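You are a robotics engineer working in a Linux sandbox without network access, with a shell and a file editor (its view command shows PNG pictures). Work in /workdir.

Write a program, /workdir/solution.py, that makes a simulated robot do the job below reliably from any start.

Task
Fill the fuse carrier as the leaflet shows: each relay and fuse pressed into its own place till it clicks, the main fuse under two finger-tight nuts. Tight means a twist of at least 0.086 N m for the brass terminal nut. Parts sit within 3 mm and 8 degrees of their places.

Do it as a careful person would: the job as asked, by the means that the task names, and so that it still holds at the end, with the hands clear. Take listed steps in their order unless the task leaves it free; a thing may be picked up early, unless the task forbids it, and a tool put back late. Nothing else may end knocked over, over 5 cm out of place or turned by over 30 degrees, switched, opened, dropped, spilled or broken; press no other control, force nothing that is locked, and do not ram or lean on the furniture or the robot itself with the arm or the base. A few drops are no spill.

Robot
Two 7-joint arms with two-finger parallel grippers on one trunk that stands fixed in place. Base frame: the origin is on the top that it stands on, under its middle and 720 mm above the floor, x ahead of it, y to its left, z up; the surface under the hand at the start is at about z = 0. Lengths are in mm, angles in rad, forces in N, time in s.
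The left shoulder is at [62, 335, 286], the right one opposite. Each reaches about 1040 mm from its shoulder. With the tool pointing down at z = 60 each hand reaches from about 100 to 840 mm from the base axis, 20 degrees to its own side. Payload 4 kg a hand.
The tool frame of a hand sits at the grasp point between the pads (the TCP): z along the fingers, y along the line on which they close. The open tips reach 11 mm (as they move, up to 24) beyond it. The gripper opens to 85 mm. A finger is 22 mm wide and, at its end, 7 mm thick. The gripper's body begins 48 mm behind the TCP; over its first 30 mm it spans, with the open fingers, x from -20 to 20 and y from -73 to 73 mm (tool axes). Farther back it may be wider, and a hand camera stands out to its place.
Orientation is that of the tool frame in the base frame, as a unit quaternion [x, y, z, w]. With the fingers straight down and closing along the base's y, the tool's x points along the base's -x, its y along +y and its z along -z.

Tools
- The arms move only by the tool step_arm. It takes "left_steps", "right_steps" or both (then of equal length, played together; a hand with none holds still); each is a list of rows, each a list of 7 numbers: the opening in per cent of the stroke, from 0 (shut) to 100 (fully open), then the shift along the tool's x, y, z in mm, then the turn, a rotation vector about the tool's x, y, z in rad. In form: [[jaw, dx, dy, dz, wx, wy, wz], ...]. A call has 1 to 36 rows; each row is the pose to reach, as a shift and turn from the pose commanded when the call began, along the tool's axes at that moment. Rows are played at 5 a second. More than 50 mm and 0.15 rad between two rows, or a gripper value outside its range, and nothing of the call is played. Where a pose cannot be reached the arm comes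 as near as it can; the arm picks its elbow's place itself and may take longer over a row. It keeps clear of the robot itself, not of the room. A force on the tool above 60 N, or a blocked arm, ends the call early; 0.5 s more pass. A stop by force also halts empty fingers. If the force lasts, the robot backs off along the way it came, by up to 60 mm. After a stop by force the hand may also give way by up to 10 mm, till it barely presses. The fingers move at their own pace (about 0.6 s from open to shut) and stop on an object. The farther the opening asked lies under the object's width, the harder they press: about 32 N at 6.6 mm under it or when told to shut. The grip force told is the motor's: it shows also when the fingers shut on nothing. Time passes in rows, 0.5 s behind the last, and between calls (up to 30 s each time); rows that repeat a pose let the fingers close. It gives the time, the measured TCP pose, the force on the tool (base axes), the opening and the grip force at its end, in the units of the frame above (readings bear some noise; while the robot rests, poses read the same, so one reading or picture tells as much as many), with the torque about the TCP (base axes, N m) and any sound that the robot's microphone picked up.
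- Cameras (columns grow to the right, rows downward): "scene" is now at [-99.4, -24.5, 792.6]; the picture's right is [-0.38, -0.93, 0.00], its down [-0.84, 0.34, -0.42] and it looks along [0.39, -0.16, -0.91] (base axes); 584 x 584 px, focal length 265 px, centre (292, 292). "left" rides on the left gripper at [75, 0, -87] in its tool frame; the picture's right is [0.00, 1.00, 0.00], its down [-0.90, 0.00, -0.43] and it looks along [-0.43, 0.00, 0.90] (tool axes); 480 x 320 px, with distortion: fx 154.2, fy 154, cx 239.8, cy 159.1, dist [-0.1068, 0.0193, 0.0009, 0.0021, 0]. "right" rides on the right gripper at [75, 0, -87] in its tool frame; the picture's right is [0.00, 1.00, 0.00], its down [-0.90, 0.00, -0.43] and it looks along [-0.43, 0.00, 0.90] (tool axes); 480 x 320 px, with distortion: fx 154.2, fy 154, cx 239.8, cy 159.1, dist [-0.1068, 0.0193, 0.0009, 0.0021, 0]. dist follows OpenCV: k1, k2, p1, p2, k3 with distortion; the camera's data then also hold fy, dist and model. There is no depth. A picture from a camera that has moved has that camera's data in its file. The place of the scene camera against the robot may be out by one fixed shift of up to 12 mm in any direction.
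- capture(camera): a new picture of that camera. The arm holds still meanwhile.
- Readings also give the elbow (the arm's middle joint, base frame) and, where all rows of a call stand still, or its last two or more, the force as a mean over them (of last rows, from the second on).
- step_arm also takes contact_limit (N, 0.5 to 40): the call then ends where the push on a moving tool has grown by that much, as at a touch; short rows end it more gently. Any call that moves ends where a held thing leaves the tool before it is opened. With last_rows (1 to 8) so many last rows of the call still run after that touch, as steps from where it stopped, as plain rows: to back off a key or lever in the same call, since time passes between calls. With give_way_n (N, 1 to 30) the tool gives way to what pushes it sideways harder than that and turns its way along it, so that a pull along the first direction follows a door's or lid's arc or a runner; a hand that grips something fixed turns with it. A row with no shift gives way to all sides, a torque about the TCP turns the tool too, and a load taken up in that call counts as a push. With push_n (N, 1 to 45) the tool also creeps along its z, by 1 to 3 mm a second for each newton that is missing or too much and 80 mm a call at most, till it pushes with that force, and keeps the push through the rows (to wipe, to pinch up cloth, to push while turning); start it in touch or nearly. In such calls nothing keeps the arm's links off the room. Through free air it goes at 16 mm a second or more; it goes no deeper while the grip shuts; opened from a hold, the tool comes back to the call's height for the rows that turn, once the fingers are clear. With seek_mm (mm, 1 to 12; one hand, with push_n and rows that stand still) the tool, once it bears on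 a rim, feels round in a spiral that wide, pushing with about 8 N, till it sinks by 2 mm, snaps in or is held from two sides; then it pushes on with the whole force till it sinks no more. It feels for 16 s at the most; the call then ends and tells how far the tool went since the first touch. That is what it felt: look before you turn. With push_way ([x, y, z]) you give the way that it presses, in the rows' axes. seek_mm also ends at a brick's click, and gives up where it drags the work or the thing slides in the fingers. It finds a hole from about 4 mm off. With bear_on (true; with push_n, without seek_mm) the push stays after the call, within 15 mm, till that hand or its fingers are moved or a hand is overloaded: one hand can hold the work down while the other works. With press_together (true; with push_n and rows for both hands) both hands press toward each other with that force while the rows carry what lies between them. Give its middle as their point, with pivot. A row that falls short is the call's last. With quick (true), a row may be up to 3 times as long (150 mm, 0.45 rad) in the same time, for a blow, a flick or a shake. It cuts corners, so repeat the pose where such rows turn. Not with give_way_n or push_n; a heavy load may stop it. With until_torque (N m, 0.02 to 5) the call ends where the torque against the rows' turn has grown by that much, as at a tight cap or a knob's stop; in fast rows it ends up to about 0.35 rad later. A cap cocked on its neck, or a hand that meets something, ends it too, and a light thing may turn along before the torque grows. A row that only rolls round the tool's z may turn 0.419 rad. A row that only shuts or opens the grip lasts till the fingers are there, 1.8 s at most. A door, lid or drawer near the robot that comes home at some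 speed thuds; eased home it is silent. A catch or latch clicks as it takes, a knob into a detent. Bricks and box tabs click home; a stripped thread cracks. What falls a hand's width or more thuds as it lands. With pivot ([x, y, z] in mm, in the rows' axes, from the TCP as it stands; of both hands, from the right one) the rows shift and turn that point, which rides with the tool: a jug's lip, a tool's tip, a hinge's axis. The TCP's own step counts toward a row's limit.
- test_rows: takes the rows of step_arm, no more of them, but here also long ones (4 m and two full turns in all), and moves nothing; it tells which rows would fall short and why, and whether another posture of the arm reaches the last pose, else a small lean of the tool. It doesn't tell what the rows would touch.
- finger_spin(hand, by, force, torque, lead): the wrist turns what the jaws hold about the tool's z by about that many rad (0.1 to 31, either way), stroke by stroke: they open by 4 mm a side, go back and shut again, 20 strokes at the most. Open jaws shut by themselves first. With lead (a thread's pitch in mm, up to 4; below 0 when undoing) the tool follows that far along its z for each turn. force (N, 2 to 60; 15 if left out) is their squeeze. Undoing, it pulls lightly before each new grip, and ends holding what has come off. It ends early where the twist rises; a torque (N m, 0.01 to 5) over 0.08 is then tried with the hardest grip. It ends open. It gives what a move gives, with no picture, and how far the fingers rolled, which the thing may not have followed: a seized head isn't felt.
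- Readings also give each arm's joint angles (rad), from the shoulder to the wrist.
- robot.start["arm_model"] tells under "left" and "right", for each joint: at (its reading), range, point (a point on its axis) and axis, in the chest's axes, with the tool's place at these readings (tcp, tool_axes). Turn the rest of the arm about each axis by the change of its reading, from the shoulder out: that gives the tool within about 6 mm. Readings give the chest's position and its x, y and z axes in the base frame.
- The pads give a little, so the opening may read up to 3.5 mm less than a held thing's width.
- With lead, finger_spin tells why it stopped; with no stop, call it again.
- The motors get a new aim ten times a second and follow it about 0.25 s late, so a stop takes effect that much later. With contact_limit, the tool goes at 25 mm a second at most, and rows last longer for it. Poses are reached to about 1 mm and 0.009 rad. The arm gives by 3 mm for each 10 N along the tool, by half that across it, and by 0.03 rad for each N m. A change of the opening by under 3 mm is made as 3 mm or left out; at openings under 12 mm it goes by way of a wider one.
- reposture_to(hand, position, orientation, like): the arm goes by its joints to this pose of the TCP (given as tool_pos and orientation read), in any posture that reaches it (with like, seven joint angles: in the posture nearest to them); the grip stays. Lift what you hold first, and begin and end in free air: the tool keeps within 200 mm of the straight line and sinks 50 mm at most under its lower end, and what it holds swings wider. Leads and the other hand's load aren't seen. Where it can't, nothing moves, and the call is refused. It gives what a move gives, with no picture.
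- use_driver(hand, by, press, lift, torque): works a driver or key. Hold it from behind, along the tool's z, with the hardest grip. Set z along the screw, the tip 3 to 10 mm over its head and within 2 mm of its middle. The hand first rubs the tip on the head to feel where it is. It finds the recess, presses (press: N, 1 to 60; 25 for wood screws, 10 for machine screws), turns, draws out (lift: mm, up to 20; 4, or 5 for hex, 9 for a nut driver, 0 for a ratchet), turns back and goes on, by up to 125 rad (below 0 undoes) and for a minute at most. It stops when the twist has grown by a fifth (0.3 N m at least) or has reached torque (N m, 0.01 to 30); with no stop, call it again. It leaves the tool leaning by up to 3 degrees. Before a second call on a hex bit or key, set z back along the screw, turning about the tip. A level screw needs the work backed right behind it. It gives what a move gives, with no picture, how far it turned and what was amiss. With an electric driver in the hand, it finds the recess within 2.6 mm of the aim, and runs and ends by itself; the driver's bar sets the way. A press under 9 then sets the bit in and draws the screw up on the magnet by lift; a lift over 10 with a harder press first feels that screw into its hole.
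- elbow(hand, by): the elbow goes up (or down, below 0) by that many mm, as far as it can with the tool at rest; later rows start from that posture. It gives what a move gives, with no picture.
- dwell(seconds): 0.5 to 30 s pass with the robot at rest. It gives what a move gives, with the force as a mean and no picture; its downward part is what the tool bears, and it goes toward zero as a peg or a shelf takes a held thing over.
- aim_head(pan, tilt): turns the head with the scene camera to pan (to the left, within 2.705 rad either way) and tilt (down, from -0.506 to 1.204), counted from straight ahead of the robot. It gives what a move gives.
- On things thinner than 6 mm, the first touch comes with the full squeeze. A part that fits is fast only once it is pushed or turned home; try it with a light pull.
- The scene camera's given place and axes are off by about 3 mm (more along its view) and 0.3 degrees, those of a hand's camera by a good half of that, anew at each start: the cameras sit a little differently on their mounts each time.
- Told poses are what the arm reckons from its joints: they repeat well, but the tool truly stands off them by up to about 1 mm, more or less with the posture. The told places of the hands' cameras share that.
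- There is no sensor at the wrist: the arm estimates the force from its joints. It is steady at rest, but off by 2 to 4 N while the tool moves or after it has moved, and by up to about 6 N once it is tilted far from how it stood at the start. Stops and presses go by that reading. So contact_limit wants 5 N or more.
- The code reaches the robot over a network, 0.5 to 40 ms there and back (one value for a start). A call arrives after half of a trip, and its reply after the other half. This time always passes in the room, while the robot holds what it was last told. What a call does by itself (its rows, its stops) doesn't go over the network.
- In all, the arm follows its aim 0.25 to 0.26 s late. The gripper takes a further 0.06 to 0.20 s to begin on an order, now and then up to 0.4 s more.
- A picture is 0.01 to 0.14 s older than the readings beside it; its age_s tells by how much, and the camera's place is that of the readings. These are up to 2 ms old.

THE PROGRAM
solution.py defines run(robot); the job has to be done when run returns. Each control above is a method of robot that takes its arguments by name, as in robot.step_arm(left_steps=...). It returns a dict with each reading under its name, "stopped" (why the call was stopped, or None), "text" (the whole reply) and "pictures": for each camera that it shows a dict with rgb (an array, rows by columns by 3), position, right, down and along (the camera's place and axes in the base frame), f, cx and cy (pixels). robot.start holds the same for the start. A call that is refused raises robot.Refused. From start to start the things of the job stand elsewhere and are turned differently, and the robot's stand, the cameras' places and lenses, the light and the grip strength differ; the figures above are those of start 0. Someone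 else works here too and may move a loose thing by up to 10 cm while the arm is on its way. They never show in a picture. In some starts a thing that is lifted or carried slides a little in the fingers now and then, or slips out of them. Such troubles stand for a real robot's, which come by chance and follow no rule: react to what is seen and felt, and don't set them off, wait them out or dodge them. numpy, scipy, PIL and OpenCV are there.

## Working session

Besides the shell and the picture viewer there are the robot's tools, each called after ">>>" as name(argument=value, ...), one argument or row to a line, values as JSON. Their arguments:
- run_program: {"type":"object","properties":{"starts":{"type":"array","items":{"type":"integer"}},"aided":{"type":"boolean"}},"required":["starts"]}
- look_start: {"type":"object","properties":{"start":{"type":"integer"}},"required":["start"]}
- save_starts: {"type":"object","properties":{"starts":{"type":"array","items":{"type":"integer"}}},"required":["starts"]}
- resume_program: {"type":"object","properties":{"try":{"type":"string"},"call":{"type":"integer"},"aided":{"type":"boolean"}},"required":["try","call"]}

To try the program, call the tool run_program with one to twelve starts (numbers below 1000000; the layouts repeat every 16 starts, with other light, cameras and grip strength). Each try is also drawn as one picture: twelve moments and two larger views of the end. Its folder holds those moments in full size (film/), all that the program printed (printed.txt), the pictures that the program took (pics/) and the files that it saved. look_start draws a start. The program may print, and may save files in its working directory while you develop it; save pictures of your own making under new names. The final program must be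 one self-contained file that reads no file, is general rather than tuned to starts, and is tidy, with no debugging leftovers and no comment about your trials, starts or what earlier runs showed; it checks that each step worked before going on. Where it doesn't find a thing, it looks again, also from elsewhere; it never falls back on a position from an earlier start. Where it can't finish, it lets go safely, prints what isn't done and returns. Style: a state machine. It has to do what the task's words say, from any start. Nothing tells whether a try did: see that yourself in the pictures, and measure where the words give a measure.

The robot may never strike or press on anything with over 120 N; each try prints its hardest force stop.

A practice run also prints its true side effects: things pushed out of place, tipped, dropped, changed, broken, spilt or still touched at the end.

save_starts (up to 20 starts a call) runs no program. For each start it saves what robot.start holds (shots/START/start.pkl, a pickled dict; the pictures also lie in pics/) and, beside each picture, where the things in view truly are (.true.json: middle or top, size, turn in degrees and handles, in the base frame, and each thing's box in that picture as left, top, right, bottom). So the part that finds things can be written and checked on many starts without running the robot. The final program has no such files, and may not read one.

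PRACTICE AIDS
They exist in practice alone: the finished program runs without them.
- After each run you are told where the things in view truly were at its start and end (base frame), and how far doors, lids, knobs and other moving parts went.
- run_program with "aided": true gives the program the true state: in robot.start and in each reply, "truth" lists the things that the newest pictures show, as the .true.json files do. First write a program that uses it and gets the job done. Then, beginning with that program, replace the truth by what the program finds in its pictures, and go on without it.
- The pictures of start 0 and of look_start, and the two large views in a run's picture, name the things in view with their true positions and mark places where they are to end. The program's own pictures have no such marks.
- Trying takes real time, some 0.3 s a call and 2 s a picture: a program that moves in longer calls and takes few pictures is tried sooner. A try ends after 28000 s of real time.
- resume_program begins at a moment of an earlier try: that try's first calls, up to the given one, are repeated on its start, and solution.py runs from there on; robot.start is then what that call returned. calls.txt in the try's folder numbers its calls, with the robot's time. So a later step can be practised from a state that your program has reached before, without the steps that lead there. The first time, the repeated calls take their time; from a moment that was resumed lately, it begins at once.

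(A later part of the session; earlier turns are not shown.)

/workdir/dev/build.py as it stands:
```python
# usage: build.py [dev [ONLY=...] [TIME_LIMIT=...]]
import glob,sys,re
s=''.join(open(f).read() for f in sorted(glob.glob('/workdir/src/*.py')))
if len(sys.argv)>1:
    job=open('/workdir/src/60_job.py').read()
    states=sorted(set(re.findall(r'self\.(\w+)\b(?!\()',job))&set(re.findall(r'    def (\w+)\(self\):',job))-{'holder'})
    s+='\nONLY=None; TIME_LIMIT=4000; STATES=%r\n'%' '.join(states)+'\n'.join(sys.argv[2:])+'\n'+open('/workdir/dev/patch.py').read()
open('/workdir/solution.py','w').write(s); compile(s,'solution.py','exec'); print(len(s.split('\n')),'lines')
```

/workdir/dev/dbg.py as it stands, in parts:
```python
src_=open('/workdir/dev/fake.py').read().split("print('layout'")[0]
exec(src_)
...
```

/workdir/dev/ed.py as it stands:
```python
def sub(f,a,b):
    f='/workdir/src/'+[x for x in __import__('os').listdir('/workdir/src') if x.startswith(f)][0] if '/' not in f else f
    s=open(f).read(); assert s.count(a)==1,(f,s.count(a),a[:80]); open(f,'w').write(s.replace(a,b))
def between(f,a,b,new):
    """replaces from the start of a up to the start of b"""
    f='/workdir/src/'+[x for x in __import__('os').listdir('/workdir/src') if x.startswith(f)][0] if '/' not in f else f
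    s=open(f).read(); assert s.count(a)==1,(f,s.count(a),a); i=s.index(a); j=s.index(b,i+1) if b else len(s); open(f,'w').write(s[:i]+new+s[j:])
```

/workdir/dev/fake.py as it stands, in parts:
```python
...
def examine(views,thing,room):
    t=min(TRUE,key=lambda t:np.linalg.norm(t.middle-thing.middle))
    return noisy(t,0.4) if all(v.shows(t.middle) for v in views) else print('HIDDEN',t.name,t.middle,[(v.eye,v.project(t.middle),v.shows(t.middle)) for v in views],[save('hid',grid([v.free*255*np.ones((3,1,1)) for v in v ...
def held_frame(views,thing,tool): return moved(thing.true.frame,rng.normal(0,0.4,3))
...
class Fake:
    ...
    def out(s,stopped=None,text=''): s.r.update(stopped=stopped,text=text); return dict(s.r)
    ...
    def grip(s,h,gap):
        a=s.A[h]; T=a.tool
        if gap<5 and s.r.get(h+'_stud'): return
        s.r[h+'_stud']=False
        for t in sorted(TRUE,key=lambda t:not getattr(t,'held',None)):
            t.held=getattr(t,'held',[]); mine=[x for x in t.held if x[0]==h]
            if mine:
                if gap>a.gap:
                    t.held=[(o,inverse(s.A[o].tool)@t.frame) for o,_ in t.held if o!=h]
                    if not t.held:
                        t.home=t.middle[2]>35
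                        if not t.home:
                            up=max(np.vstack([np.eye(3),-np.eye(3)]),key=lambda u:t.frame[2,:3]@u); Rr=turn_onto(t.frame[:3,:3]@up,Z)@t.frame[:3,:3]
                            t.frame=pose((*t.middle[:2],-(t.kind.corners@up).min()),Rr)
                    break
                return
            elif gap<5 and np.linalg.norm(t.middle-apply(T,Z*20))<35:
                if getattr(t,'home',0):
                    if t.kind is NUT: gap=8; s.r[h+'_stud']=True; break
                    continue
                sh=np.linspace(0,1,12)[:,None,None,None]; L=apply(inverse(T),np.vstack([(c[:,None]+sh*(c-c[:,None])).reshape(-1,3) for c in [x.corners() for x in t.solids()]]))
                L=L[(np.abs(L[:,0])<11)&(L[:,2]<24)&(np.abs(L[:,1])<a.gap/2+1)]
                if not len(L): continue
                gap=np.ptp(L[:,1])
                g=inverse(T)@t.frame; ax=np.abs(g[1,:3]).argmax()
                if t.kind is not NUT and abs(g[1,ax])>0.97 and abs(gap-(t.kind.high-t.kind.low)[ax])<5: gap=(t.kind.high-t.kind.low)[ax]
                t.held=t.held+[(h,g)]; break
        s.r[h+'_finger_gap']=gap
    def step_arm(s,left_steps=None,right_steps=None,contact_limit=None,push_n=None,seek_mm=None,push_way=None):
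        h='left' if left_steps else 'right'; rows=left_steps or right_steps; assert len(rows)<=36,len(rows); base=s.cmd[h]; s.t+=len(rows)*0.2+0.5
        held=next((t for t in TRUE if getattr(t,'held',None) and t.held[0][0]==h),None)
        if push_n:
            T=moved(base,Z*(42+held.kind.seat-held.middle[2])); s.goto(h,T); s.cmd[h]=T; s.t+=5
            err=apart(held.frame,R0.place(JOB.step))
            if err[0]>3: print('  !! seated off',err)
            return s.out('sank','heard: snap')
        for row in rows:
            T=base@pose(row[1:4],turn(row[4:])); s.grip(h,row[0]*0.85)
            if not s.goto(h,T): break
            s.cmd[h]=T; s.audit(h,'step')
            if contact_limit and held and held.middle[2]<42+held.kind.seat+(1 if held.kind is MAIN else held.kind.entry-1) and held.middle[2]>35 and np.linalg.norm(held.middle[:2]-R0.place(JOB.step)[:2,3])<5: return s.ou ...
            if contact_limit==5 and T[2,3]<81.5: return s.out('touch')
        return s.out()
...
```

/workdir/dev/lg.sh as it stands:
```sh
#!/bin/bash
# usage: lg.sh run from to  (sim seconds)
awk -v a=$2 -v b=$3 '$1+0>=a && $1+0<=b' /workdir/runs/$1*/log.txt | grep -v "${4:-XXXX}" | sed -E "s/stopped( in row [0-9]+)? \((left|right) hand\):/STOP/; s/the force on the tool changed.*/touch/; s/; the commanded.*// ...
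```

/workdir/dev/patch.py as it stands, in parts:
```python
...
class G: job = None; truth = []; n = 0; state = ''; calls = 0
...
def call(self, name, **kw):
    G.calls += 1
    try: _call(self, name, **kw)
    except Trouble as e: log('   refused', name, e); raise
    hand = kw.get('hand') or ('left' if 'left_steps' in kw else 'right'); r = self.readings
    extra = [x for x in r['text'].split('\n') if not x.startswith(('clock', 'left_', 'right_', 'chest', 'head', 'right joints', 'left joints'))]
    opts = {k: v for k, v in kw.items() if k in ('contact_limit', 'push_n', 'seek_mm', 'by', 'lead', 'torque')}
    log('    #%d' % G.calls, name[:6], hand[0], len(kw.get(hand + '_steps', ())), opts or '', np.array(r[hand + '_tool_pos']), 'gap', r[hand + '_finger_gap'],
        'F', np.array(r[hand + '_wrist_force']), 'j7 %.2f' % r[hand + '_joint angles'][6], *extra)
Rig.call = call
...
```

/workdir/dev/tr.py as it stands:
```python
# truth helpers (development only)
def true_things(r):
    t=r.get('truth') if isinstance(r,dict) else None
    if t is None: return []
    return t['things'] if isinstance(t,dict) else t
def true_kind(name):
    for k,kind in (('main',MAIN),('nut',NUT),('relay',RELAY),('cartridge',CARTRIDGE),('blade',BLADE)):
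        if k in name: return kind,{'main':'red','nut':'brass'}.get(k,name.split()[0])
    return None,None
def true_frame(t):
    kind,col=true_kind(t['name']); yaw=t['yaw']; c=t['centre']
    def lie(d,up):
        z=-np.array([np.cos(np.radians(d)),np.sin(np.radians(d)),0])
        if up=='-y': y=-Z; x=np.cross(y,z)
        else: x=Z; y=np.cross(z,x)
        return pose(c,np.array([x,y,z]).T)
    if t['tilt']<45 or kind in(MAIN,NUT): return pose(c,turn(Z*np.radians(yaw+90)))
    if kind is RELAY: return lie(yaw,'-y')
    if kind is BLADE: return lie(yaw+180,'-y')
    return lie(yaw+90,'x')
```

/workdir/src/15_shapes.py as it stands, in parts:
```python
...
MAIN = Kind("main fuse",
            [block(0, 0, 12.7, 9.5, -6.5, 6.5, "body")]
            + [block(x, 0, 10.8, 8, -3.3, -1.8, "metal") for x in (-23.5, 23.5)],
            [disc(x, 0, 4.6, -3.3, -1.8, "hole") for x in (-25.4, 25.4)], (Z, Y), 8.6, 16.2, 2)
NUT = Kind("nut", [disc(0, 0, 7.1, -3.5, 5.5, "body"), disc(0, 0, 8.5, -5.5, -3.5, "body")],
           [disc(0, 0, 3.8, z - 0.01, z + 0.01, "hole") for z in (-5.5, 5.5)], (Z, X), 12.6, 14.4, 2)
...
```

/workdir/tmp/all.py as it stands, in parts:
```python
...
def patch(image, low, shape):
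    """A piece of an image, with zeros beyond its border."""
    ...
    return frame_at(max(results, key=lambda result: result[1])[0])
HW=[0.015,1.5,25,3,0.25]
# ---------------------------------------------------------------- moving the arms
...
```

```bash
cd /workdir; python3 - <<'E'
exec(open('dev/ed.py').read())
sub('40','HW=[0.015,1.5,25,3,0.25]','HW=[0.015,1.0,25,3,0.25]')
f='/workdir/dev/fake.py'
sub(f,"seek_mm=None,push_way=None):","seek_mm=None,push_way=None,pivot=None,until_torque=None):")
sub(f,"        if push_n:\n","        if until_torque: return s.out('twist')\n        if push_n:\n")
sub(f,"if t.kind is NUT: gap=8;","if t.kind is NUT: gap=13 if T[2,3]<81 else 8;")
sub(f,"(1 if held.kind is MAIN else held.kind.entry-1)","(1 if held.kind is MAIN else 9.5 if held.kind is NUT else held.kind.entry-1)")
f='/workdir/dev/patch.py'
sub(f,"'by', 'lead', 'torque')}","'by', 'until_torque')}")
sub(f,"'j7 %.2f' % r[hand + '_joint angles'][6], *extra)","'j7 %.2f' % r[hand + '_joint angles'][6], ('T %s' % r[hand + '_torque']) if G.state == 'tighten' else '', *extra)")
E
cat dev/many.sh; head -c 600 dev/ld.py; time N=7 dev/many.sh fake 2 4 5 12
```

```text
#!/bin/bash
# usage: many.sh script starts...
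sc=$1; shift; export OMP_NUM_THREADS=1
printf '%s\n' "$@" | xargs -P2 -I{} sh -c "timeout 500 python3 /workdir/dev/$sc.py {} > /workdir/tmp/f{}.txt 2>&1"
for s in "$@"; do echo "== $s"; grep -v '^layout' /workdir/tmp/f$s.txt | sed -E 's/(find ){3,}/find* /g; s/ (fuse )?for \([^)]*\)//' | cut -c1-200 | uniq | head -${N:-9}; done
import glob,pickle,time,json
def src(*pre): return ''.join(open(f).read() for f in sorted(glob.glob('/workdir/src/*.py')) if not pre or f.split('/')[-1][:2] in pre)
exec(compile(src(),'/workdir/tmp/all.py','exec')); open('/workdir/tmp/all.py','w').write(src())
np.set_printoptions(precision=1,suppress=True,linewidth=190)
def save(n,im): cv2.imwrite('/workdir/tmp/'+n+'.png',np.clip(im,0,255).astype(np.uint8)[:,:,::-1])
def grid(ims,n):
    ims=list(ims)
    while len(ims)%n: ims.append(np.zeros_like(ims[0]))
    return np.vstack([np.hstack(ims[i:i+n]) for i in range(0,len(ims),n)])

exec(open('/== 2
  1 brass nut find inspect pick carry(r) park inspect pick carry(l) line_up sim 257 cpu 3.7
HIDDEN green cartridge fuse [146.   2.   6.] [(array([149.5,   2.9, 214.3]), array([239.3, 193.1]), np.True_), (array([160.3,  51.9, 203.2]), array([266. , 185.5]), np.False_)] []
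HIDDEN green cartridge fuse [146.   2.   6.] [(array([150.5,   2.7, 214.5]), array([239.2, 192.3]), np.True_), (array([164.8,  50.9, 203.4]), array([265.5, 184.9]), np.False_)] []
HIDDEN green cartridge fuse [146.   2.   6.] [(array([148.6,   2.1, 213.8]), array([239.9, 193.8]), np.True_), (array([158. ,  51.4, 202.7]), array([266.8, 185.8]), np.False_)] []
HIDDEN green cartridge fuse [146.   2.   6.] [(array([149.3,   2. , 214.9]), array([240. , 193.3]), np.True_), (array([158.9,  51.3, 203.8]), array([266.8, 185.3]), np.False_)] []
HIDDEN green cartridge fuse [146.   2.   6.] [(array([149.8,   1. , 214.6]), array([240.7, 192.9]), np.True_), (array([160.2,  50.2, 203.5]), array([267.1, 184.6]), np.False_)] []
HIDDEN green cartridge fuse [146.   2.   6.] [(array([148.5,   3.1, 214.7]), array([238.9, 193.9]), np.True_), (array([164.3,  50.8, 203.6]), array([266.2, 186.4]), np.False_)] []
== 4
  !! right step links -4.5 step 5 at [86.6 55.6 56.6]
  8 green cartridge find inspect pick carry(l) park inspect pick carry(r) hand_over carry(l) line_up sim 114 cpu 5.5
  11 yellow blade find inspect pick carry(r) park inspect pick carry(r) hand_over carry(l) line_up sim 101 cpu 9.0
  15 blue blade find inspect pick carry(l) park inspect pick carry(r) hand_over carry(r) hand_over carry(l) line_up sim 131 cpu 5.6
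The carrier is filled.
  sim 1872 cpu 69
== 5
  4 grey relay find inspect pick carry(l) park inspect pick carry(r) hand_over carry(l) line_up sim 115 cpu 9.2
  11 yellow blade find inspect pick carry(r) park inspect pick carry(r) hand_over carry(l) line_up sim 102 cpu 9.9
  !! right repo hand-room -0.4 step 14 at [ 124.7 -429.5   97.5]
  14 yellow blade find inspect pick carry(r) park inspect pick carry(r) hand_over carry(r) hand_over carry(l) line_up sim 136 cpu 5.6
The carrier is filled.
  sim 1728 cpu 69
== 12
  !! left repo hand-room -0.6 step 2 at [ 202.6 -320.5  170. ]
  !! left step links -2.7 step 5 at [ 71.1 -62.7 102.3]
  !! left repo links -9.1 step 5 at [ 71.1 -62.7 102.3]
  5 black relay find inspect pick carry(l) park inspect pick carry(r) hand_over carry(l) line_up sim 124 cpu 4.8
  6 blue relay find inspect pick carry(l) park inspect pick carry(r) hand_over carry(l) line_up sim 111 cpu 7.6
  9 yellow cartridge find inspect pick carry(l) park inspect pick carry(r) hand_over carry(l) line_up sim 119 cpu 6.4
  12 red blade find inspect pick carry(l) park inspect pick carry(r) hand_over carry(r) hand_over carry(l) line_up sim 138 cpu 8.2
real	2m47.324s
user	4m54.451s
sys	0m9.920s
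```

```bash
cd /workdir; sed -i 's/if all(v.shows(t.middle) for v in views) else/if any(v.shows(t.middle) for v in views) else/' dev/fake.py; python3 dev/build.py dev 'ONLY=[0,1,2]' TIME_LIMIT=900
```

```text
2390 lines
```

>>> run_program(
  starts=[3,5,7],
  aided=true,
)

```text
start 3: the program ran to its end; ended at 1114 s after 319 calls; force stops 0; side effects: none; picture: runs/015_start3/film.png
truly, at the start (base frame, mm): main fuse middle [412.0, 28.0, 7.0], turned -144.0 degrees; brass terminal nut middle [275.0, 323.0, 6.0], turned 141.0 degrees; brass terminal nut middle [199.0, 420.0, 6.0], turned -133.0 degrees; black relay middle [403.0, 227.0, 14.0], turned -138.0 degrees; grey relay middle [465.0, 374.0, 14.0], turned -140.0 degrees; black relay middle [353.0, 428.0, 14.0], turned 123.0 degrees; blue relay middle [466.0, 445.0, 14.0], turned -50.0 degrees; pink cartridge fuse middle [181.0, 317.0, 6.0], turned 69.0 degrees; green cartridge fuse middle [152.0, 377.0, 6.0], turned 36.0 degrees; yellow cartridge fuse middle [170.0, 212.0, 6.0], turned -35.0 degrees; green blade fuse middle [128.0, -30.0, 5.0], turned 168.0 degrees; yellow blade fuse middle [223.0, -278.0, 5.0], turned 104.0 degrees; red blade fuse middle [154.0, 67.0, 5.0], turned -115.0 degrees; orange blade fuse middle [393.0, -44.0, 5.0], turned 76.0 degrees; yellow blade fuse middle [91.0, -169.0, 5.0], turned 164.0 degrees; blue blade fuse middle [396.0, -107.0, 5.0], turned 167.0 degrees
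truly, at the end (base frame, mm): main fuse middle [272.0, 19.0, 51.0], turned 90.0 degrees; brass terminal nut middle [248.0, 19.0, 57.0], turned 102.0 degrees; brass terminal nut middle [248.0, 18.0, 68.0], turned -158.0 degrees; black relay middle [403.0, 227.0, 14.0], turned -138.0 degrees; pink cartridge fuse middle [181.0, 317.0, 6.0], turned 69.0 degrees; green cartridge fuse middle [152.0, 377.0, 6.0], turned 36.0 degrees; yellow cartridge fuse middle [170.0, 212.0, 6.0], turned -35.0 degrees; green blade fuse middle [128.0, -30.0, 5.0], turned 168.0 degrees; yellow blade fuse middle [223.0, -278.0, 5.0], turned 104.0 degrees; red blade fuse middle [154.0, 67.0, 5.0], turned -115.0 degrees; orange blade fuse middle [393.0, -44.0, 5.0], turned 76.0 degrees; yellow blade fuse middle [91.0, -169.0, 5.0], turned 164.0 degrees; blue blade fuse middle [396.0, -107.0, 5.0], turned 167.0 degrees; green blade fuse middle [151.0, -172.0, 5.0], turned -63.0 degrees; leaflet middle [573.0, 53.0, 133.0], turned -84.0 degrees
brass nut for (-25, -108): the right hand ended 4 mm from its aim: None
brass nut for (-25, -108): it stays 14 mm over its seat
brass nut for (-25, -108): it stays 13 mm over its seat
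brass nut for (-25, -108): it stays 12 mm over its seat
brass nut for (-25, -108): it stays 12 mm over its seat
brass nut for (-25, -108): it stays 12 mm over its seat
brass nut for (-25, -108): it stays 12 mm over its seat
Not done: brass nut for (-25, -108); brass nut for (25, -108); black relay for (40, 76); grey relay for (40, 31); black relay for (40, -14); blue relay for (40, -59); pink cartridge fuse for (45, 119); green cartridge fuse for (0, 119); yellow cartridge fuse for (-45, 119); green blade fuse for (-35, 81); yellow blade fuse for (-35, 58); red blade fuse for (-35, 35); orange blade fuse for (-35, 12); yellow blade fuse for (-35, -11); blue blade fuse for (-35, -34); green blade fuse for (-35, -57)

start 5: the program ran to its end; ended at 1052 s after 559 calls; force stops 0; side effects: none; picture: runs/015_start5/film.png
truly, at the start (base frame, mm): main fuse middle [385.0, -556.0, 7.0], turned -130.0 degrees; brass terminal nut middle [331.0, 55.0, 6.0], turned 136.0 degrees; brass terminal nut middle [94.0, -126.0, 6.0], turned 11.0 degrees; black relay middle [391.0, 169.0, 14.0], turned 43.0 degrees; grey relay middle [363.0, -155.0, 14.0], turned 107.0 degrees; black relay middle [80.0, 97.0, 14.0], turned 38.0 degrees; blue relay middle [266.0, 87.0, 14.0], turned -79.0 degrees; pink cartridge fuse middle [255.0, -43.0, 6.0], turned -30.0 degrees; green cartridge fuse middle [158.0, -135.0, 6.0], turned -38.0 degrees; yellow cartridge fuse middle [346.0, -8.0, 6.0], turned 162.0 degrees; green blade fuse middle [101.0, -550.0, 5.0], turned 102.0 degrees; yellow blade fuse middle [197.0, -430.0, 9.0], turned -155.0 degrees; red blade fuse middle [422.0, -178.0, 5.0], turned -57.0 degrees; orange blade fuse middle [426.0, -382.0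, 5.0], turned -79.0 degrees; yellow blade fuse middle [120.0, -431.0, 5.0], turned -160.0 degrees; blue blade fuse middle [140.0, -613.0, 5.0], turned 48.0 degrees
truly, at the end (base frame, mm): main fuse middle [272.0, -381.0, 51.0], turned 90.0 degrees; brass terminal nut middle [298.0, -381.0, 57.0], turned 170.0 degrees; brass terminal nut middle [94.0, -126.0, 6.0], turned 11.0 degrees; black relay middle [391.0, 169.0, 14.0], turned 43.0 degrees; grey relay middle [363.0, -155.0, 14.0], turned 107.0 degrees; black relay middle [80.0, 97.0, 14.0], turned 38.0 degrees; blue relay middle [266.0, 87.0, 14.0], turned -79.0 degrees; pink cartridge fuse middle [255.0, -43.0, 6.0], turned -30.0 degrees; green cartridge fuse middle [158.0, -135.0, 6.0], turned -38.0 degrees; yellow cartridge fuse middle [346.0, -8.0, 6.0], turned 162.0 degrees; green blade fuse middle [101.0, -550.0, 5.0], turned 102.0 degrees; yellow blade fuse middle [197.0, -430.0, 9.0], turned -155.0 degrees; red blade fuse middle [422.0, -178.0, 5.0], turned -57.0 degrees; orange blade fuse middle [426.0, -382.0, 5.0], turned -79.0 degrees; yellow blade fuse middle [120.0, -431.0, 5.0], turned -160.0 degrees; green blade fuse middle [442.0, -485.0, 5.0], turned 126.0 degrees
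Not done: brass nut for (-25, -108); brass nut for (25, -108); black relay for (40, 76); grey relay for (40, 31); black relay for (40, -14); blue relay for (40, -59); pink cartridge fuse for (45, 119); green cartridge fuse for (0, 119); yellow cartridge fuse for (-45, 119); green blade fuse for (-35, 81); yellow blade fuse for (-35, 58); red blade fuse for (-35, 35); orange blade fuse for (-35, 12); yellow blade fuse for (-35, -11); blue blade fuse for (-35, -34); green blade fuse for (-35, -57)

start 7: the program ran to its end; ended at 910 s after 357 calls; force stops 0; side effects: none; picture: runs/015_start7/film.png
truly, at the start (base frame, mm): main fuse middle [97.0, -636.0, 7.0], turned -154.0 degrees; black relay middle [248.0, -5.0, 14.0], turned 133.0 degrees; grey relay middle [356.0, -14.0, 14.0], turned -82.0 degrees; black relay middle [45.0, -133.0, 14.0], turned 144.0 degrees; blue relay middle [287.0, 65.0, 14.0], turned 28.0 degrees; pink cartridge fuse middle [400.0, 51.0, 6.0], turned -20.0 degrees; green cartridge fuse middle [158.0, -4.0, 6.0], turned -106.0 degrees; yellow cartridge fuse middle [133.0, 113.0, 6.0], turned -75.0 degrees; green blade fuse middle [394.0, -419.0, 5.0], turned -132.0 degrees; yellow blade fuse middle [384.0, -296.0, 5.0], turned -50.0 degrees; red blade fuse middle [378.0, -129.0, 5.0], turned -73.0 degrees; orange blade fuse middle [329.0, -649.0, 5.0], turned -22.0 degrees; yellow blade fuse middle [336.0, -455.0, 5.0], turned 64.0 degrees; blue blade fuse middle [-2.0, -468.0, 5.0], turned 104.0 degrees; leaflet middle [537.0, -164.0, 133.0], turned -88.0 degrees
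truly, at the end (base frame, mm): main fuse middle [222.0, -331.0, 51.0], turned -90.0 degrees; black relay middle [248.0, -5.0, 14.0], turned 133.0 degrees; grey relay middle [356.0, -14.0, 14.0], turned -82.0 degrees; black relay middle [45.0, -133.0, 14.0], turned 144.0 degrees; blue relay middle [287.0, 65.0, 14.0], turned 28.0 degrees; pink cartridge fuse middle [400.0, 51.0, 6.0], turned -20.0 degrees; green cartridge fuse middle [158.0, -4.0, 6.0], turned -106.0 degrees; green blade fuse middle [394.0, -419.0, 5.0], turned -132.0 degrees; yellow blade fuse middle [384.0, -296.0, 5.0], turned -50.0 degrees; orange blade fuse middle [329.0, -649.0, 5.0], turned -22.0 degrees; yellow blade fuse middle [336.0, -455.0, 5.0], turned 64.0 degrees; blue blade fuse middle [-2.0, -468.0, 5.0], turned 104.0 degrees; green blade fuse middle [62.0, -428.0, 5.0], turned -89.0 degrees
brass nut for (25, -108): the left hand ended 5 mm from its aim: None
brass nut for (25, -108): the right arm finds no free way
Not done: brass nut for (25, -108); black relay for (40, 76); grey relay for (40, 31); black relay for (40, -14); blue relay for (40, -59); pink cartridge fuse for (45, 119); green cartridge fuse for (0, 119); yellow cartridge fuse for (-45, 119); green blade fuse for (-35, 81); yellow blade fuse for (-35, 58); red blade fuse for (-35, 35); orange blade fuse for (-35, 12); yellow blade fuse for (-35, -11); blue blade fuse for (-35, -34); green blade fuse for (-35, -57)
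```

```bash
cd /workdir; stat -c '%n %w %y' runs/015*/log.txt runs/011*/log.txt | cut -c1-100; nproc; grep -h "END\|STATE" runs/015_start3/log.txt | awk '{printf "%s %s | ", $1,$3}' | cut -c1-2500; echo; grep -h "END\|STATE" runs/015_start5/log.txt | awk '{printf "%s %s | ", $1,$3}' | cut -c1-1500;  echo; grep -h "END\|STATE" runs/015_start7/log.txt | awk '{printf "%s %s | ", $1,$3}' | cut -c1-1500; ls -la --time-style=full-iso runs/015_start3/pics | head -4;  ls -la --time-style=full-iso runs/015_start3/pics | tail -2
```

```text
runs/015_start3/log.txt 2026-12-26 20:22:44.097027088 +0000 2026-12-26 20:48:22.329083309 +0000
runs/015_start5/log.txt 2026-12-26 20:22:44.097027088 +0000 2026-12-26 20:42:51.274716582 +0000
runs/015_start7/log.txt 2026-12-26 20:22:44.097027088 +0000 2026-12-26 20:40:47.049066669 +0000
runs/011_start1/log.txt 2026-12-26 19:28:22.028907862 +0000 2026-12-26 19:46:29.864947621 +0000
runs/011_start2/log.txt 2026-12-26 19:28:27.116908048 +0000 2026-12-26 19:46:08.452946839 +0000
runs/011_start3/log.txt 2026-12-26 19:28:26.832908037 +0000 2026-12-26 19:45:12.336944788 +0000
runs/011_start4/log.txt 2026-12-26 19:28:25.412907985 +0000 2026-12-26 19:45:11.528944758 +0000
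2
0.0 survey | 0.0 calibrate | 43.9 next_step | 43.9 find | 43.9 inspect | 54.2 pick | 65.1 carry | 65.1 line_up | 79.0 lay_on_studs | 85.4 done | 85.4 next_step | 85.4 find | 85.4 inspect | 94.7 pick | 105.4 carry | 105.4 line_up | 117.4 set_on_stud | 120.9 run_down | 290.9 tighten | 337.0 recover | 341.1 find | 341.1 inspect | 349.8 pick | 360.3 carry | 360.3 park | 372.4 inspect | 377.5 pick | 387.9 carry | 387.9 line_up | 402.0 set_on_stud | 440.1 recover | 442.4 carry | 442.4 line_up | 455.2 carry | 455.2 park | 465.3 inspect | 477.7 pick | 489.0 carry | 489.0 line_up | 507.3 set_on_stud | 538.8 recover | 541.1 carry | 541.1 line_up | 549.8 carry | 549.8 park | 559.4 inspect | 564.0 pick | 573.8 carry | 573.8 line_up | 581.4 set_on_stud | 619.5 recover | 621.7 carry | 621.7 line_up | 631.1 carry | 631.1 park | 641.8 inspect | 646.5 pick | 657.1 carry | 657.1 line_up | 665.2 set_on_stud | 703.4 recover | 705.6 carry | 705.6 line_up | 718.3 set_on_stud | 756.0 recover | 758.3 carry | 758.3 line_up | 764.3 set_on_stud | 802.0 recover | 804.3 carry | 804.3 line_up | 817.5 set_on_stud | 820.4 run_down | 1114.3 tighten | 1114.3 report | 1114.3 cpu | 

0.0 survey | 0.0 calibrate | 41.8 next_step | 41.8 find | 41.8 inspect | 51.5 find | 54.5 find | 54.5 inspect | 63.6 pick | 73.8 carry | 73.8 line_up | 82.6 carry | 82.6 line_up | 86.6 lay_on_studs | 93.2 done | 93.2 next_step | 93.2 find | 93.2 inspect | 102.5 pick | 113.6 carry | 113.6 park | 122.1 inspect | 126.5 pick | 137.3 carry | 137.3 park | 145.4 inspect | 149.7 pick | 159.4 carry | 159.4 park | 167.1 inspect | 171.3 pick | 182.0 carry | 182.0 park | 189.9 inspect | 194.2 pick | 204.3 carry | 204.3 park | 212.2 inspect | 216.5 pick | 227.6 carry | 227.6 park | 235.5 inspect | 239.8 pick | 250.6 carry | 250.6 park |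 258.4 inspect | 262.8 pick | 273.4 carry | 273.4 park | 281.5 inspect | 285.8 pick | 296.9 carry | 296.9 park | 304.8 inspect | 309.1 pick | 318.9 carry | 318.9 park | 326.6 inspect | 330.9 pick | 340.9 carry | 340.9 park | 348.6 inspect | 352.9 pick | 363.5 carry | 363.5 park | 371.5 inspect | 375.9 pick | 386.9 carry | 386.9 park | 394.4 inspect | 398.7 pick | 409.2 carry | 409.2 park | 416.6 inspect | 420.9 pick | 432.0 carry | 432.0 park | 439.9 inspect | 444.1 pick | 455.2 carry | 455.2 park | 463.0 inspect | 467.3 pick | 476.9 carry | 476.9 park | 484.6 inspect | 489.0 pick | 498.9 carry | 498.9 park | 506.6 inspect | 510.9 pick | 525.6 carry | 525.6 park | 533.8 inspect | 538.1 pick | 547.5 carry | 547.5 park | 554.9 inspect | 559.2 pick | 569.2 carry | 569.2 park | 576.8 inspect | 581.0 pick | 590.7 carry | 590.7 park | 598.4 inspect | 602.7 pick |

0.0 survey | 0.0 calibrate | 42.7 next_step | 42.7 find | 42.7 inspect | 53.7 find | 56.7 find | 60.1 find | 60.1 inspect | 77.2 pick | 88.1 carry | 88.1 line_up | 92.8 carry | 92.8 line_up | 99.0 lay_on_studs | 105.6 done | 105.6 next_step | 105.6 find | 105.6 inspect | 114.5 pick | 125.4 carry | 125.4 line_up | 140.1 set_on_stud | 143.9 run_down | 341.7 tighten | 423.6 done | 423.6 next_step | 423.6 find | 423.6 inspect | 435.5 pick | 446.5 carry | 446.5 park | 456.5 inspect | 461.5 pick | 471.4 carry | 471.4 line_up | 478.1 carry | 478.1 park | 490.2 inspect | 495.2 pick | 505.0 carry | 505.0 line_up | 516.1 set_on_stud | 519.8 run_down | 691.2 tighten | 780.5 recover | 784.5 find | 789.4 find | 792.3 find | 795.4 find | 795.4 find | 797.6 find | 800.2 find | 800.2 find | 802.4 find | 804.5 find | 807.5 find | 811.6 find | 813.7 find | 815.6 find | 818.9 find | 825.7 find | 829.4 find | 831.6 find | 833.5 find | 837.6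 find | 837.6 find | 841.0 find | 841.0 find | 846.1 find | 848.1 find | 854.5 find | 858.2 find | 860.9 find | 865.8 find | 870.2 find | 870.2 find | 878.0 find | 881.3 find | 885.2 recover | 885.2 find | 891.0 find | 899.5 find | 909.9 find | 909.9 report | 909.9 cpu | 
total 7148
drwxr-xr-x 2 agent agent   4096 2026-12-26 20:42:35.938784126 +0000 .
drwxr-xr-x 4 agent agent   4096 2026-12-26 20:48:47.833084241 +0000 ..
-rw-r--r-- 1 agent agent    267 1970-01-01 00:00:00.000000000 +0000 000_left.json
-rw-r--r-- 1 agent agent    272 1970-01-01 00:00:00.000000000 +0000 329_left.json
-rw-r--r-- 1 agent agent 212347 1970-01-01 00:00:00.000000000 +0000 329_left.png
```

```bash
cd /workdir; W=200 dev/lg.sh 015_start3 105 342 | awk 'NR<22 || /STATE|TROUB/ || $1>255'
```

```text
 105.4 #50 s r 4 [276. 322. 98.1] gap 13.3 F [0.1 0.9 -0.2] j7 0.66 
 105.4 STATE carry step 1 right cpu 11
 105.4 grasp w 17.0 tip [0. -0.1 -1.9] z [0.0, -0.0, -1.0] y [1.0, -0.0, 0.0] False
 105.4 STATE line_up step 1 right cpu 11
 105.4 grasp w 17.0 tip [0. -0.1 -1.9] z [0.0, -0.0, -1.0] y [1.0, -0.0, 0.0] False
 108.6 #51 R l 0 [113.5 669.5 362.5] gap 85.1 F [1. -1.1 0.4] j7 2.10 
 112.5 #52 R r 0 [247.6 18.4 170.3] gap 13.3 F [-1.1 -0.8 0.2] j7 0.51 
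 113.6 #53 s r 3 [247.6 18.6 170.1] gap 13.3 F [-1.2 -0.7 0.2] j7 0.51 
 113.6 #54 look 11 right
 113.6 grip moved [-1. 0. 0.1] turned [-0. 1.1 0. ] brass nut m0.98 at [247.6 17.6 147.5] z[0.0, -0.02, 1.0] | err [0.6 -1.4 -0.5] yaw 121.0 tilt 0 x[1.0, -0.0, -0.0]
 113.6 carrier [24] [273.2 125.3 41.9] yaw -0.07 mount [0. 0. 0.] [0. 0. 0.] []
 115.1 #55 s r 4 [247.2 18.9 96.6] gap 13.3 F [-1.3 -1.4 0.8] j7 0.49 
 116.3 #56 s r 3 [248.5 19.3 96.5] gap 13.3 F [-1.3 -0.8 0.6] j7 0.50 
 117.4 #57 s r 3 [247.4 19.2 96.9] gap 13.3 F [-1.1 -0.7 0.8] j7 0.49 
 117.4 STATE set_on_stud step 1 right cpu 12
 119.7 #58 s r 13 cl6 [247.8 18.7 85.7] gap 13.3 F [-1.4 -0.5 0.4] j7 0.49 STOP touch
 120.9 #59 s r 2 [247.6 19.7 85.5] gap 23.2 F [-1.3 -0.5 -0.6] j7 0.49 
 120.9 STATE run_down step 1 cpu 12
 121.8 #60 s r 2 [247.7 18.9 86.8] gap 23.2 F [-1.3 -0.5 -0.7] j7 0.48 
 130.2 #61 finger r 0 by: 2.4 [247.5 19.5 86.3] gap 21.3 F [-0.7 -1.5 -1.8] j7 -1.53 fingers rolled: 2.409 strokes: 2
 134.8 #62 s r 20 [247.4 18.8 85.5] gap 23.9 F [-0.7 -0.6 0.6] j7 0.31 
 259.4 #81 finger r 0 by: 2.4 [247. 20. 84.] gap 22.4 F [-1.1 -2.1 -0.2] j7 -1.71 fingers rolled: 2.409 strokes: 2
 263.9 #82 s r 20 [247.9 19. 84.4] gap 22.4 F [-0.1 -1.4 -0.3] j7 0.16 
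 272.4 #83 finger r 0 by: 2.4 [247.3 19.5 83.8] gap 22.0 F [-0.6 -0.1 -0.3] j7 -1.70 fingers rolled: 2.409 strokes: 2
 276.9 #84 s r 20 [247.6 18.3 84.8] gap 22.0 F [-0.5 -0.8 -1.1] j7 0.16 
 290.9 #85 finger r 0 by: 2.4 [247.8 17.6 87.4] gap 0.0 F [-0.2 -1.1 0. ] j7 0.05 fingers rolled: 0.035 strokes: 1 stopped: the grip shut on nothing
 290.9 STATE tighten step 1 cpu 12
 291.8 #86 s r 2 [247.6 17.6 91.9] gap 22.8 F [-0.4 -1.2 -0.4] j7 0.06 T [0.27, -0.13, 0.03]
 294.2 #87 s r 9 [241.9 15.3 88.1] gap 22.8 F [-0.3 -0.5 -0.5] j7 -0.77 T [0.07, -0.09, 0.09]
 295.5 #88 s r 4 [242. 15.5 78.9] gap 22.8 F [-0.7 -1.6 -0.6] j7 -0.78 T [0.23, 0.02, 0.05]
 296.8 #89 s r 2 [241.3 16.6 79. ] gap 13.3 F [-2.3 0.6 -0.7] j7 -0.78 T [0.3, -0.01, 0.07]
 299.8 #90 s r 12 until_torque: 0.18 [241.7 21.7 79. ] gap 12.9 F [-1.9 1.4 0.4] j7 -1.36 T [0.31, 0.01, 0.06]
 301.1 #91 s r 2 [242.3 20.4 79. ] gap 22.4 F [-0.2 -0.5 0.2] j7 -1.37 T [0.04, -0.03, 0.02]
 303.2 #92 s r 8 [242.4 14.6 78.8] gap 22.4 F [-0.5 -0.3 -0.3] j7 -0.78 T [0.21, -0.14, 0.08]
 304.6 #93 s r 2 [242.1 16.8 78.9] gap 13.3 F [-2.1 3.1 -0.5] j7 -0.78 T [0.27, -0.22, 0.12]
 307.9 #94 s r 12 until_torque: 0.18 [242.3 21.5 78.6] gap 13.3 F [-3.1 1.2 0.3] j7 -1.37 T [0.52, -0.12, 0.09]
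 309.1 #95 s r 2 [243. 19.4 78.7] gap 22.4 F [-1.1 -1.3 0. ] j7 -1.37 T [0.27, -0.09, 0.02]
 311.2 #96 s r 8 [242.6 13.3 79.2] gap 22.4 F [-0.5 -0.2 -0.8] j7 -0.78 T [0.08, -0.13, 0.04]
 312.6 #97 s r 2 [242. 16.9 79.6] gap 13.3 F [-2. 4.4 -0.9] j7 -0.78 T [0.17, -0.14, 0.09]
 317.1 #98 s r 12 until_torque: 0.18 [242.5 21.5 79.4] gap 12.9 F [-2.4 2.3 -0.9] j7 -1.36 T [0.59, -0.05, 0.12]
 318.7 #99 s r 2 [242.5 21.5 79.4] gap 22.4 F [-0.6 -2.7 -0.6] j7 -1.36 T [0.41, -0.11, 0.1]
 320.8 #100 s r 8 [242.8 13.4 79.1] gap 22.4 F [-0.2 0.4 -0.9] j7 -0.79 T [0.08, 0.01, 0.06]
 322.1 #101 s r 2 [241.4 16.6 79.3] gap 14.8 F [-2.2 5.2 -0.6] j7 -0.78 T [0.39, 0.04, 0.23]
 325.1 #102 s r 12 until_torque: 0.18 [243.2 21.2 79.1] gap 13.3 F [-1.8 3.7 -1.5] j7 -1.38 T [0.52, -0.15, 0.2]
 326.6 #103 s r 2 [243.2 21.3 79.1] gap 22.4 F [-1.2 -1.9 -1.5] j7 -1.38 T [0.3, -0.15, 0.17]
 328.8 #104 s r 8 [241.3 12.6 79.6] gap 22.4 F [-0.3 0.5 -0.8] j7 -0.77 T [0.14, -0.09, 0.09]
 329.9 #105 s r 2 [240.1 15.9 79.6] gap 14.8 F [-3.1 4.7 -0.1] j7 -0.77 T [0.37, 0.03, 0.13]
 333.3 #106 s r 12 until_torque: 0.18 [240.1 22.4 79.4] gap 14.8 F [-3.2 7.9 0.2] j7 -1.37 T [0.55, -0.01, 0.08]
 334.9 #107 s r 2 [240.1 22.5 79.4] gap 22.8 F [-0.9 -1.5 0.2] j7 -1.37 T [0.31, -0.11, 0.01]
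 337.0 #108 s r 8 [243.4 12. 79.3] gap 23.2 F [-0.9 3.2 -0.1] j7 -0.77 T [0.12, -0.12, 0.11]
 337.0 TROUBLE the right hand ended 4 mm from its aim: None
 337.0 STATE recover step 1 cpu 12
 339.8 #109 s r 11 [249.5 13.6 99.2] gap 22.8 F [-1.7 -0.2 -0.2] j7 0.18 
 341.1 #110 s r 4 [249.3 13.9 170.4] gap 22.8 F [0.1 -0.3 -0.7] j7 0.26 
 341.1 STATE find brass nut for (-25, -108) step 1 cpu 12
 341.1 STATE inspect step 1 cpu 12
```

```bash
cd /workdir; W=170 dev/lg.sh 015_start7 315 425 | sed -E 's/j7 [-0-9.]+ //' | awk '/until|STATE|finger|gap 1[0-9]/'; W=170 dev/lg.sh 015_start7 670 785 | sed -E 's/j7 [-0-9.]+ //' | awk '/until|STATE|finger|TROUB/'
```

```text
 334.7 #102 finger l 0 by: 2.4 [198.3 -330.2 83.2] gap 22.4 F [-1. 0.6 -0.1] fingers rolled: 2.409 strokes: 3
 341.7 #104 finger l 0 by: 2.4 [198.5 -330.7 86.5] gap 0.0 F [0.2 0.6 -0.5] fingers rolled: 0.0 strokes: 0 stopped: the jaws are shut, and hold nothing
 341.7 STATE tighten step 1 cpu 22
 347.8 #108 s l 2 [192. -333. 78.9] gap 14.4 F [0.7 -1.9 0.2] T [0.11, 0.28, -0.1]
 351.1 #109 s l 12 until_torque: 0.18 [192.3 -327.6 78.8] gap 12.9 F [0.6 1.3 -0.1] T [-0.08, 0.27, -0.11]
 355.7 #112 s l 2 [192.3 -332.6 79.2] gap 14.4 F [1.7 0.9 -0.6] T [0.19, 0.24, -0.01]
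 358.6 #113 s l 12 until_torque: 0.18 [192.8 -327.9 79. ] gap 13.3 F [-1.1 4. -0.4] T [-0.01, -0.06, -0.13]
 363.2 #116 s l 2 [191.4 -333.3 78.6] gap 14.4 F [0.1 1.3 -0.7] T [0.04, 0.17, -0.07]
 366.6 #117 s l 12 until_torque: 0.18 [192. -328.9 78.6] gap 12.9 F [0. 1.3 -0.4] T [0.23, 0.17, -0.09] STOP the torque grew by the amount asked
 370.8 #120 s l 2 [191.5 -333.2 79.1] gap 14.8 F [-1.3 -1.1 -1.3] T [0.19, -0.04, -0.12]
 374.5 #121 s l 12 until_torque: 0.18 [191.7 -327.4 78.7] gap 14.8 F [-3.8 0.7 -1.7] T [0.38, 0.08, -0.17]
 378.9 #124 s l 2 [192.9 -332.7 78.7] gap 14.8 F [-0.4 1.7 -0.2] T [0.16, 0.25, -0.08]
 382.2 #125 s l 12 until_torque: 0.18 [193.7 -328.3 78.3] gap 12.9 F [1. 2.5 -0.5] T [-0.03, 0.03, 0.01]
 386.5 #128 s l 2 [191.6 -332.7 80. ] gap 14.4 F [-0.5 2.1 -0.6] T [0.06, 0.03, -0.02]
 389.5 #129 s l 12 until_torque: 0.18 [192.4 -327.6 79.7] gap 13.3 F [1.7 1.5 -1.9] T [0.41, 0.31, -0.12]
 393.8 #132 s l 2 [191.1 -333.3 79.3] gap 14.4 F [-1.3 3.2 0.9] T [0.08, 0.12, -0.04]
 397.0 #133 s l 12 until_torque: 0.18 [192.1 -327.6 78.9] gap 12.9 F [-0.4 3.4 1.3] T [0.23, 0.2, -0.06]
 401.8 #136 s l 2 [191.1 -333.4 79.5] gap 14.4 F [-1.3 3.6 1.7] T [0.31, 0.2, -0.08]
 406.3 #137 s l 12 until_torque: 0.18 [192.3 -327.4 79.3] gap 13.3 F [-0.5 6.6 1.6] T [0.14, 0.18, -0.02]
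 411.2 #140 s l 2 [191.3 -333.3 79.3] gap 14.4 F [-1.1 7.1 2.8] T [-0.11, 0.18, -0.14]
 412.3 #141 s l 12 until_torque: 0.18 [191.8 -332.5 79. ] gap 13.3 F [-0.2 2.7 0.1] T [-0.12, 0.09, -0.05] STOP the torque grew by the amount asked
 415.9 #144 s l 2 [192.3 -332.7 78.9] gap 13.3 F [0.5 1.3 0.8] T [-0.05, 0.19, -0.2]
 417.1 #145 s l 12 until_torque: 0.18 [192. -331.8 79. ] gap 12.9 F [-0.3 -0.1 1.2] T [0.29, 0.09, -0.1] STOP the torque grew by the amount asked
 423.6 STATE done brass nut for (-25, -108) step 1 cpu 22
 423.6 STATE next_step step 1 cpu 22
 423.6 STATE find brass nut for (25, -108) step 2 cpu 22
 423.6 STATE inspect step 2 cpu 22
 671.0 #226 finger l 0 by: 2.4 [248.7 -330.2 83.6] gap 22.4 F [0.8 0.3 -0.3] fingers rolled: 2.409 strokes: 2
 683.9 #228 finger l 0 by: 2.4 [248.8 -330.7 83.7] gap 22.4 F [0.1 -0.2 0.6] fingers rolled: 2.409 strokes: 2
 691.2 #230 finger l 0 by: 2.4 [249.3 -331.5 86.5] gap 0.0 F [1.5 0.1 -0.4] fingers rolled: 0.0 strokes: 0 stopped: the grip shut on nothing
 691.2 STATE tighten step 2 cpu 27
 698.2 #235 s l 12 until_torque: 0.18 [254.8 -328.8 79. ] gap 13.3 F [-1. -0.2 0.8] T [0.22, -0.17, 0.16] STOP the torque grew by the amount asked
 704.7 #239 s l 12 until_torque: 0.18 [254.4 -333.2 79.1] gap 12.9 F [-2.1 1.2 0.6] T [0.02, 0.13, 0.02]
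 712.4 #243 s l 12 until_torque: 0.18 [255.3 -333.7 79.1] gap 13.3 F [0.4 3.7 0.1] T [-0.03, 0.16, -0.07]
 719.7 #247 s l 12 until_torque: 0.18 [254.5 -333.2 79.4] gap 12.9 F [0.5 2.4 0.8] T [0.04, 0.2, -0.02]
 728.8 #251 s l 12 until_torque: 0.18 [254.9 -333.5 78.4] gap 13.3 F [-1.7 6.9 0. ] T [-0.22, -0.08, -0.03]
 736.5 #255 s l 12 until_torque: 0.18 [254.2 -332.8 79.2] gap 12.9 F [-1.7 4.7 2.8] T [-0.01, -0.07, -0.17]
 745.0 #259 s l 12 until_torque: 0.18 [254.4 -333.4 79.3] gap 13.3 F [0.3 6.8 1.1] T [0.16, 0.39, 0.09]
 752.9 #263 s l 12 until_torque: 0.18 [254.4 -333.1 79. ] gap 12.9 F [-1.5 11.1 3.1] T [0.03, 0.46, -0.02]
 760.6 #267 s l 12 until_torque: 0.18 [254.6 -333.2 78.9] gap 12.9 F [-2.5 7.7 3.7] T [0.39, 0.21, -0.12]
 769.1 #271 s l 12 until_torque: 0.18 [254. -333.2 78.9] gap 14.8 F [-2.3 9.8 3.4] T [0.55, 0.34, -0.07]
 776.8 #275 s l 12 until_torque: 0.18 [252.4 -332.4 78.8] gap 13.3 F [-5.7 14. 3.2] T [0.28, 0.03, -0.14]
 780.5 TROUBLE the left hand ended 5 mm from its aim: None
 780.5 STATE recover step 2 cpu 28
 784.5 STATE find brass nut for (25, -108) step 2 cpu 28
```

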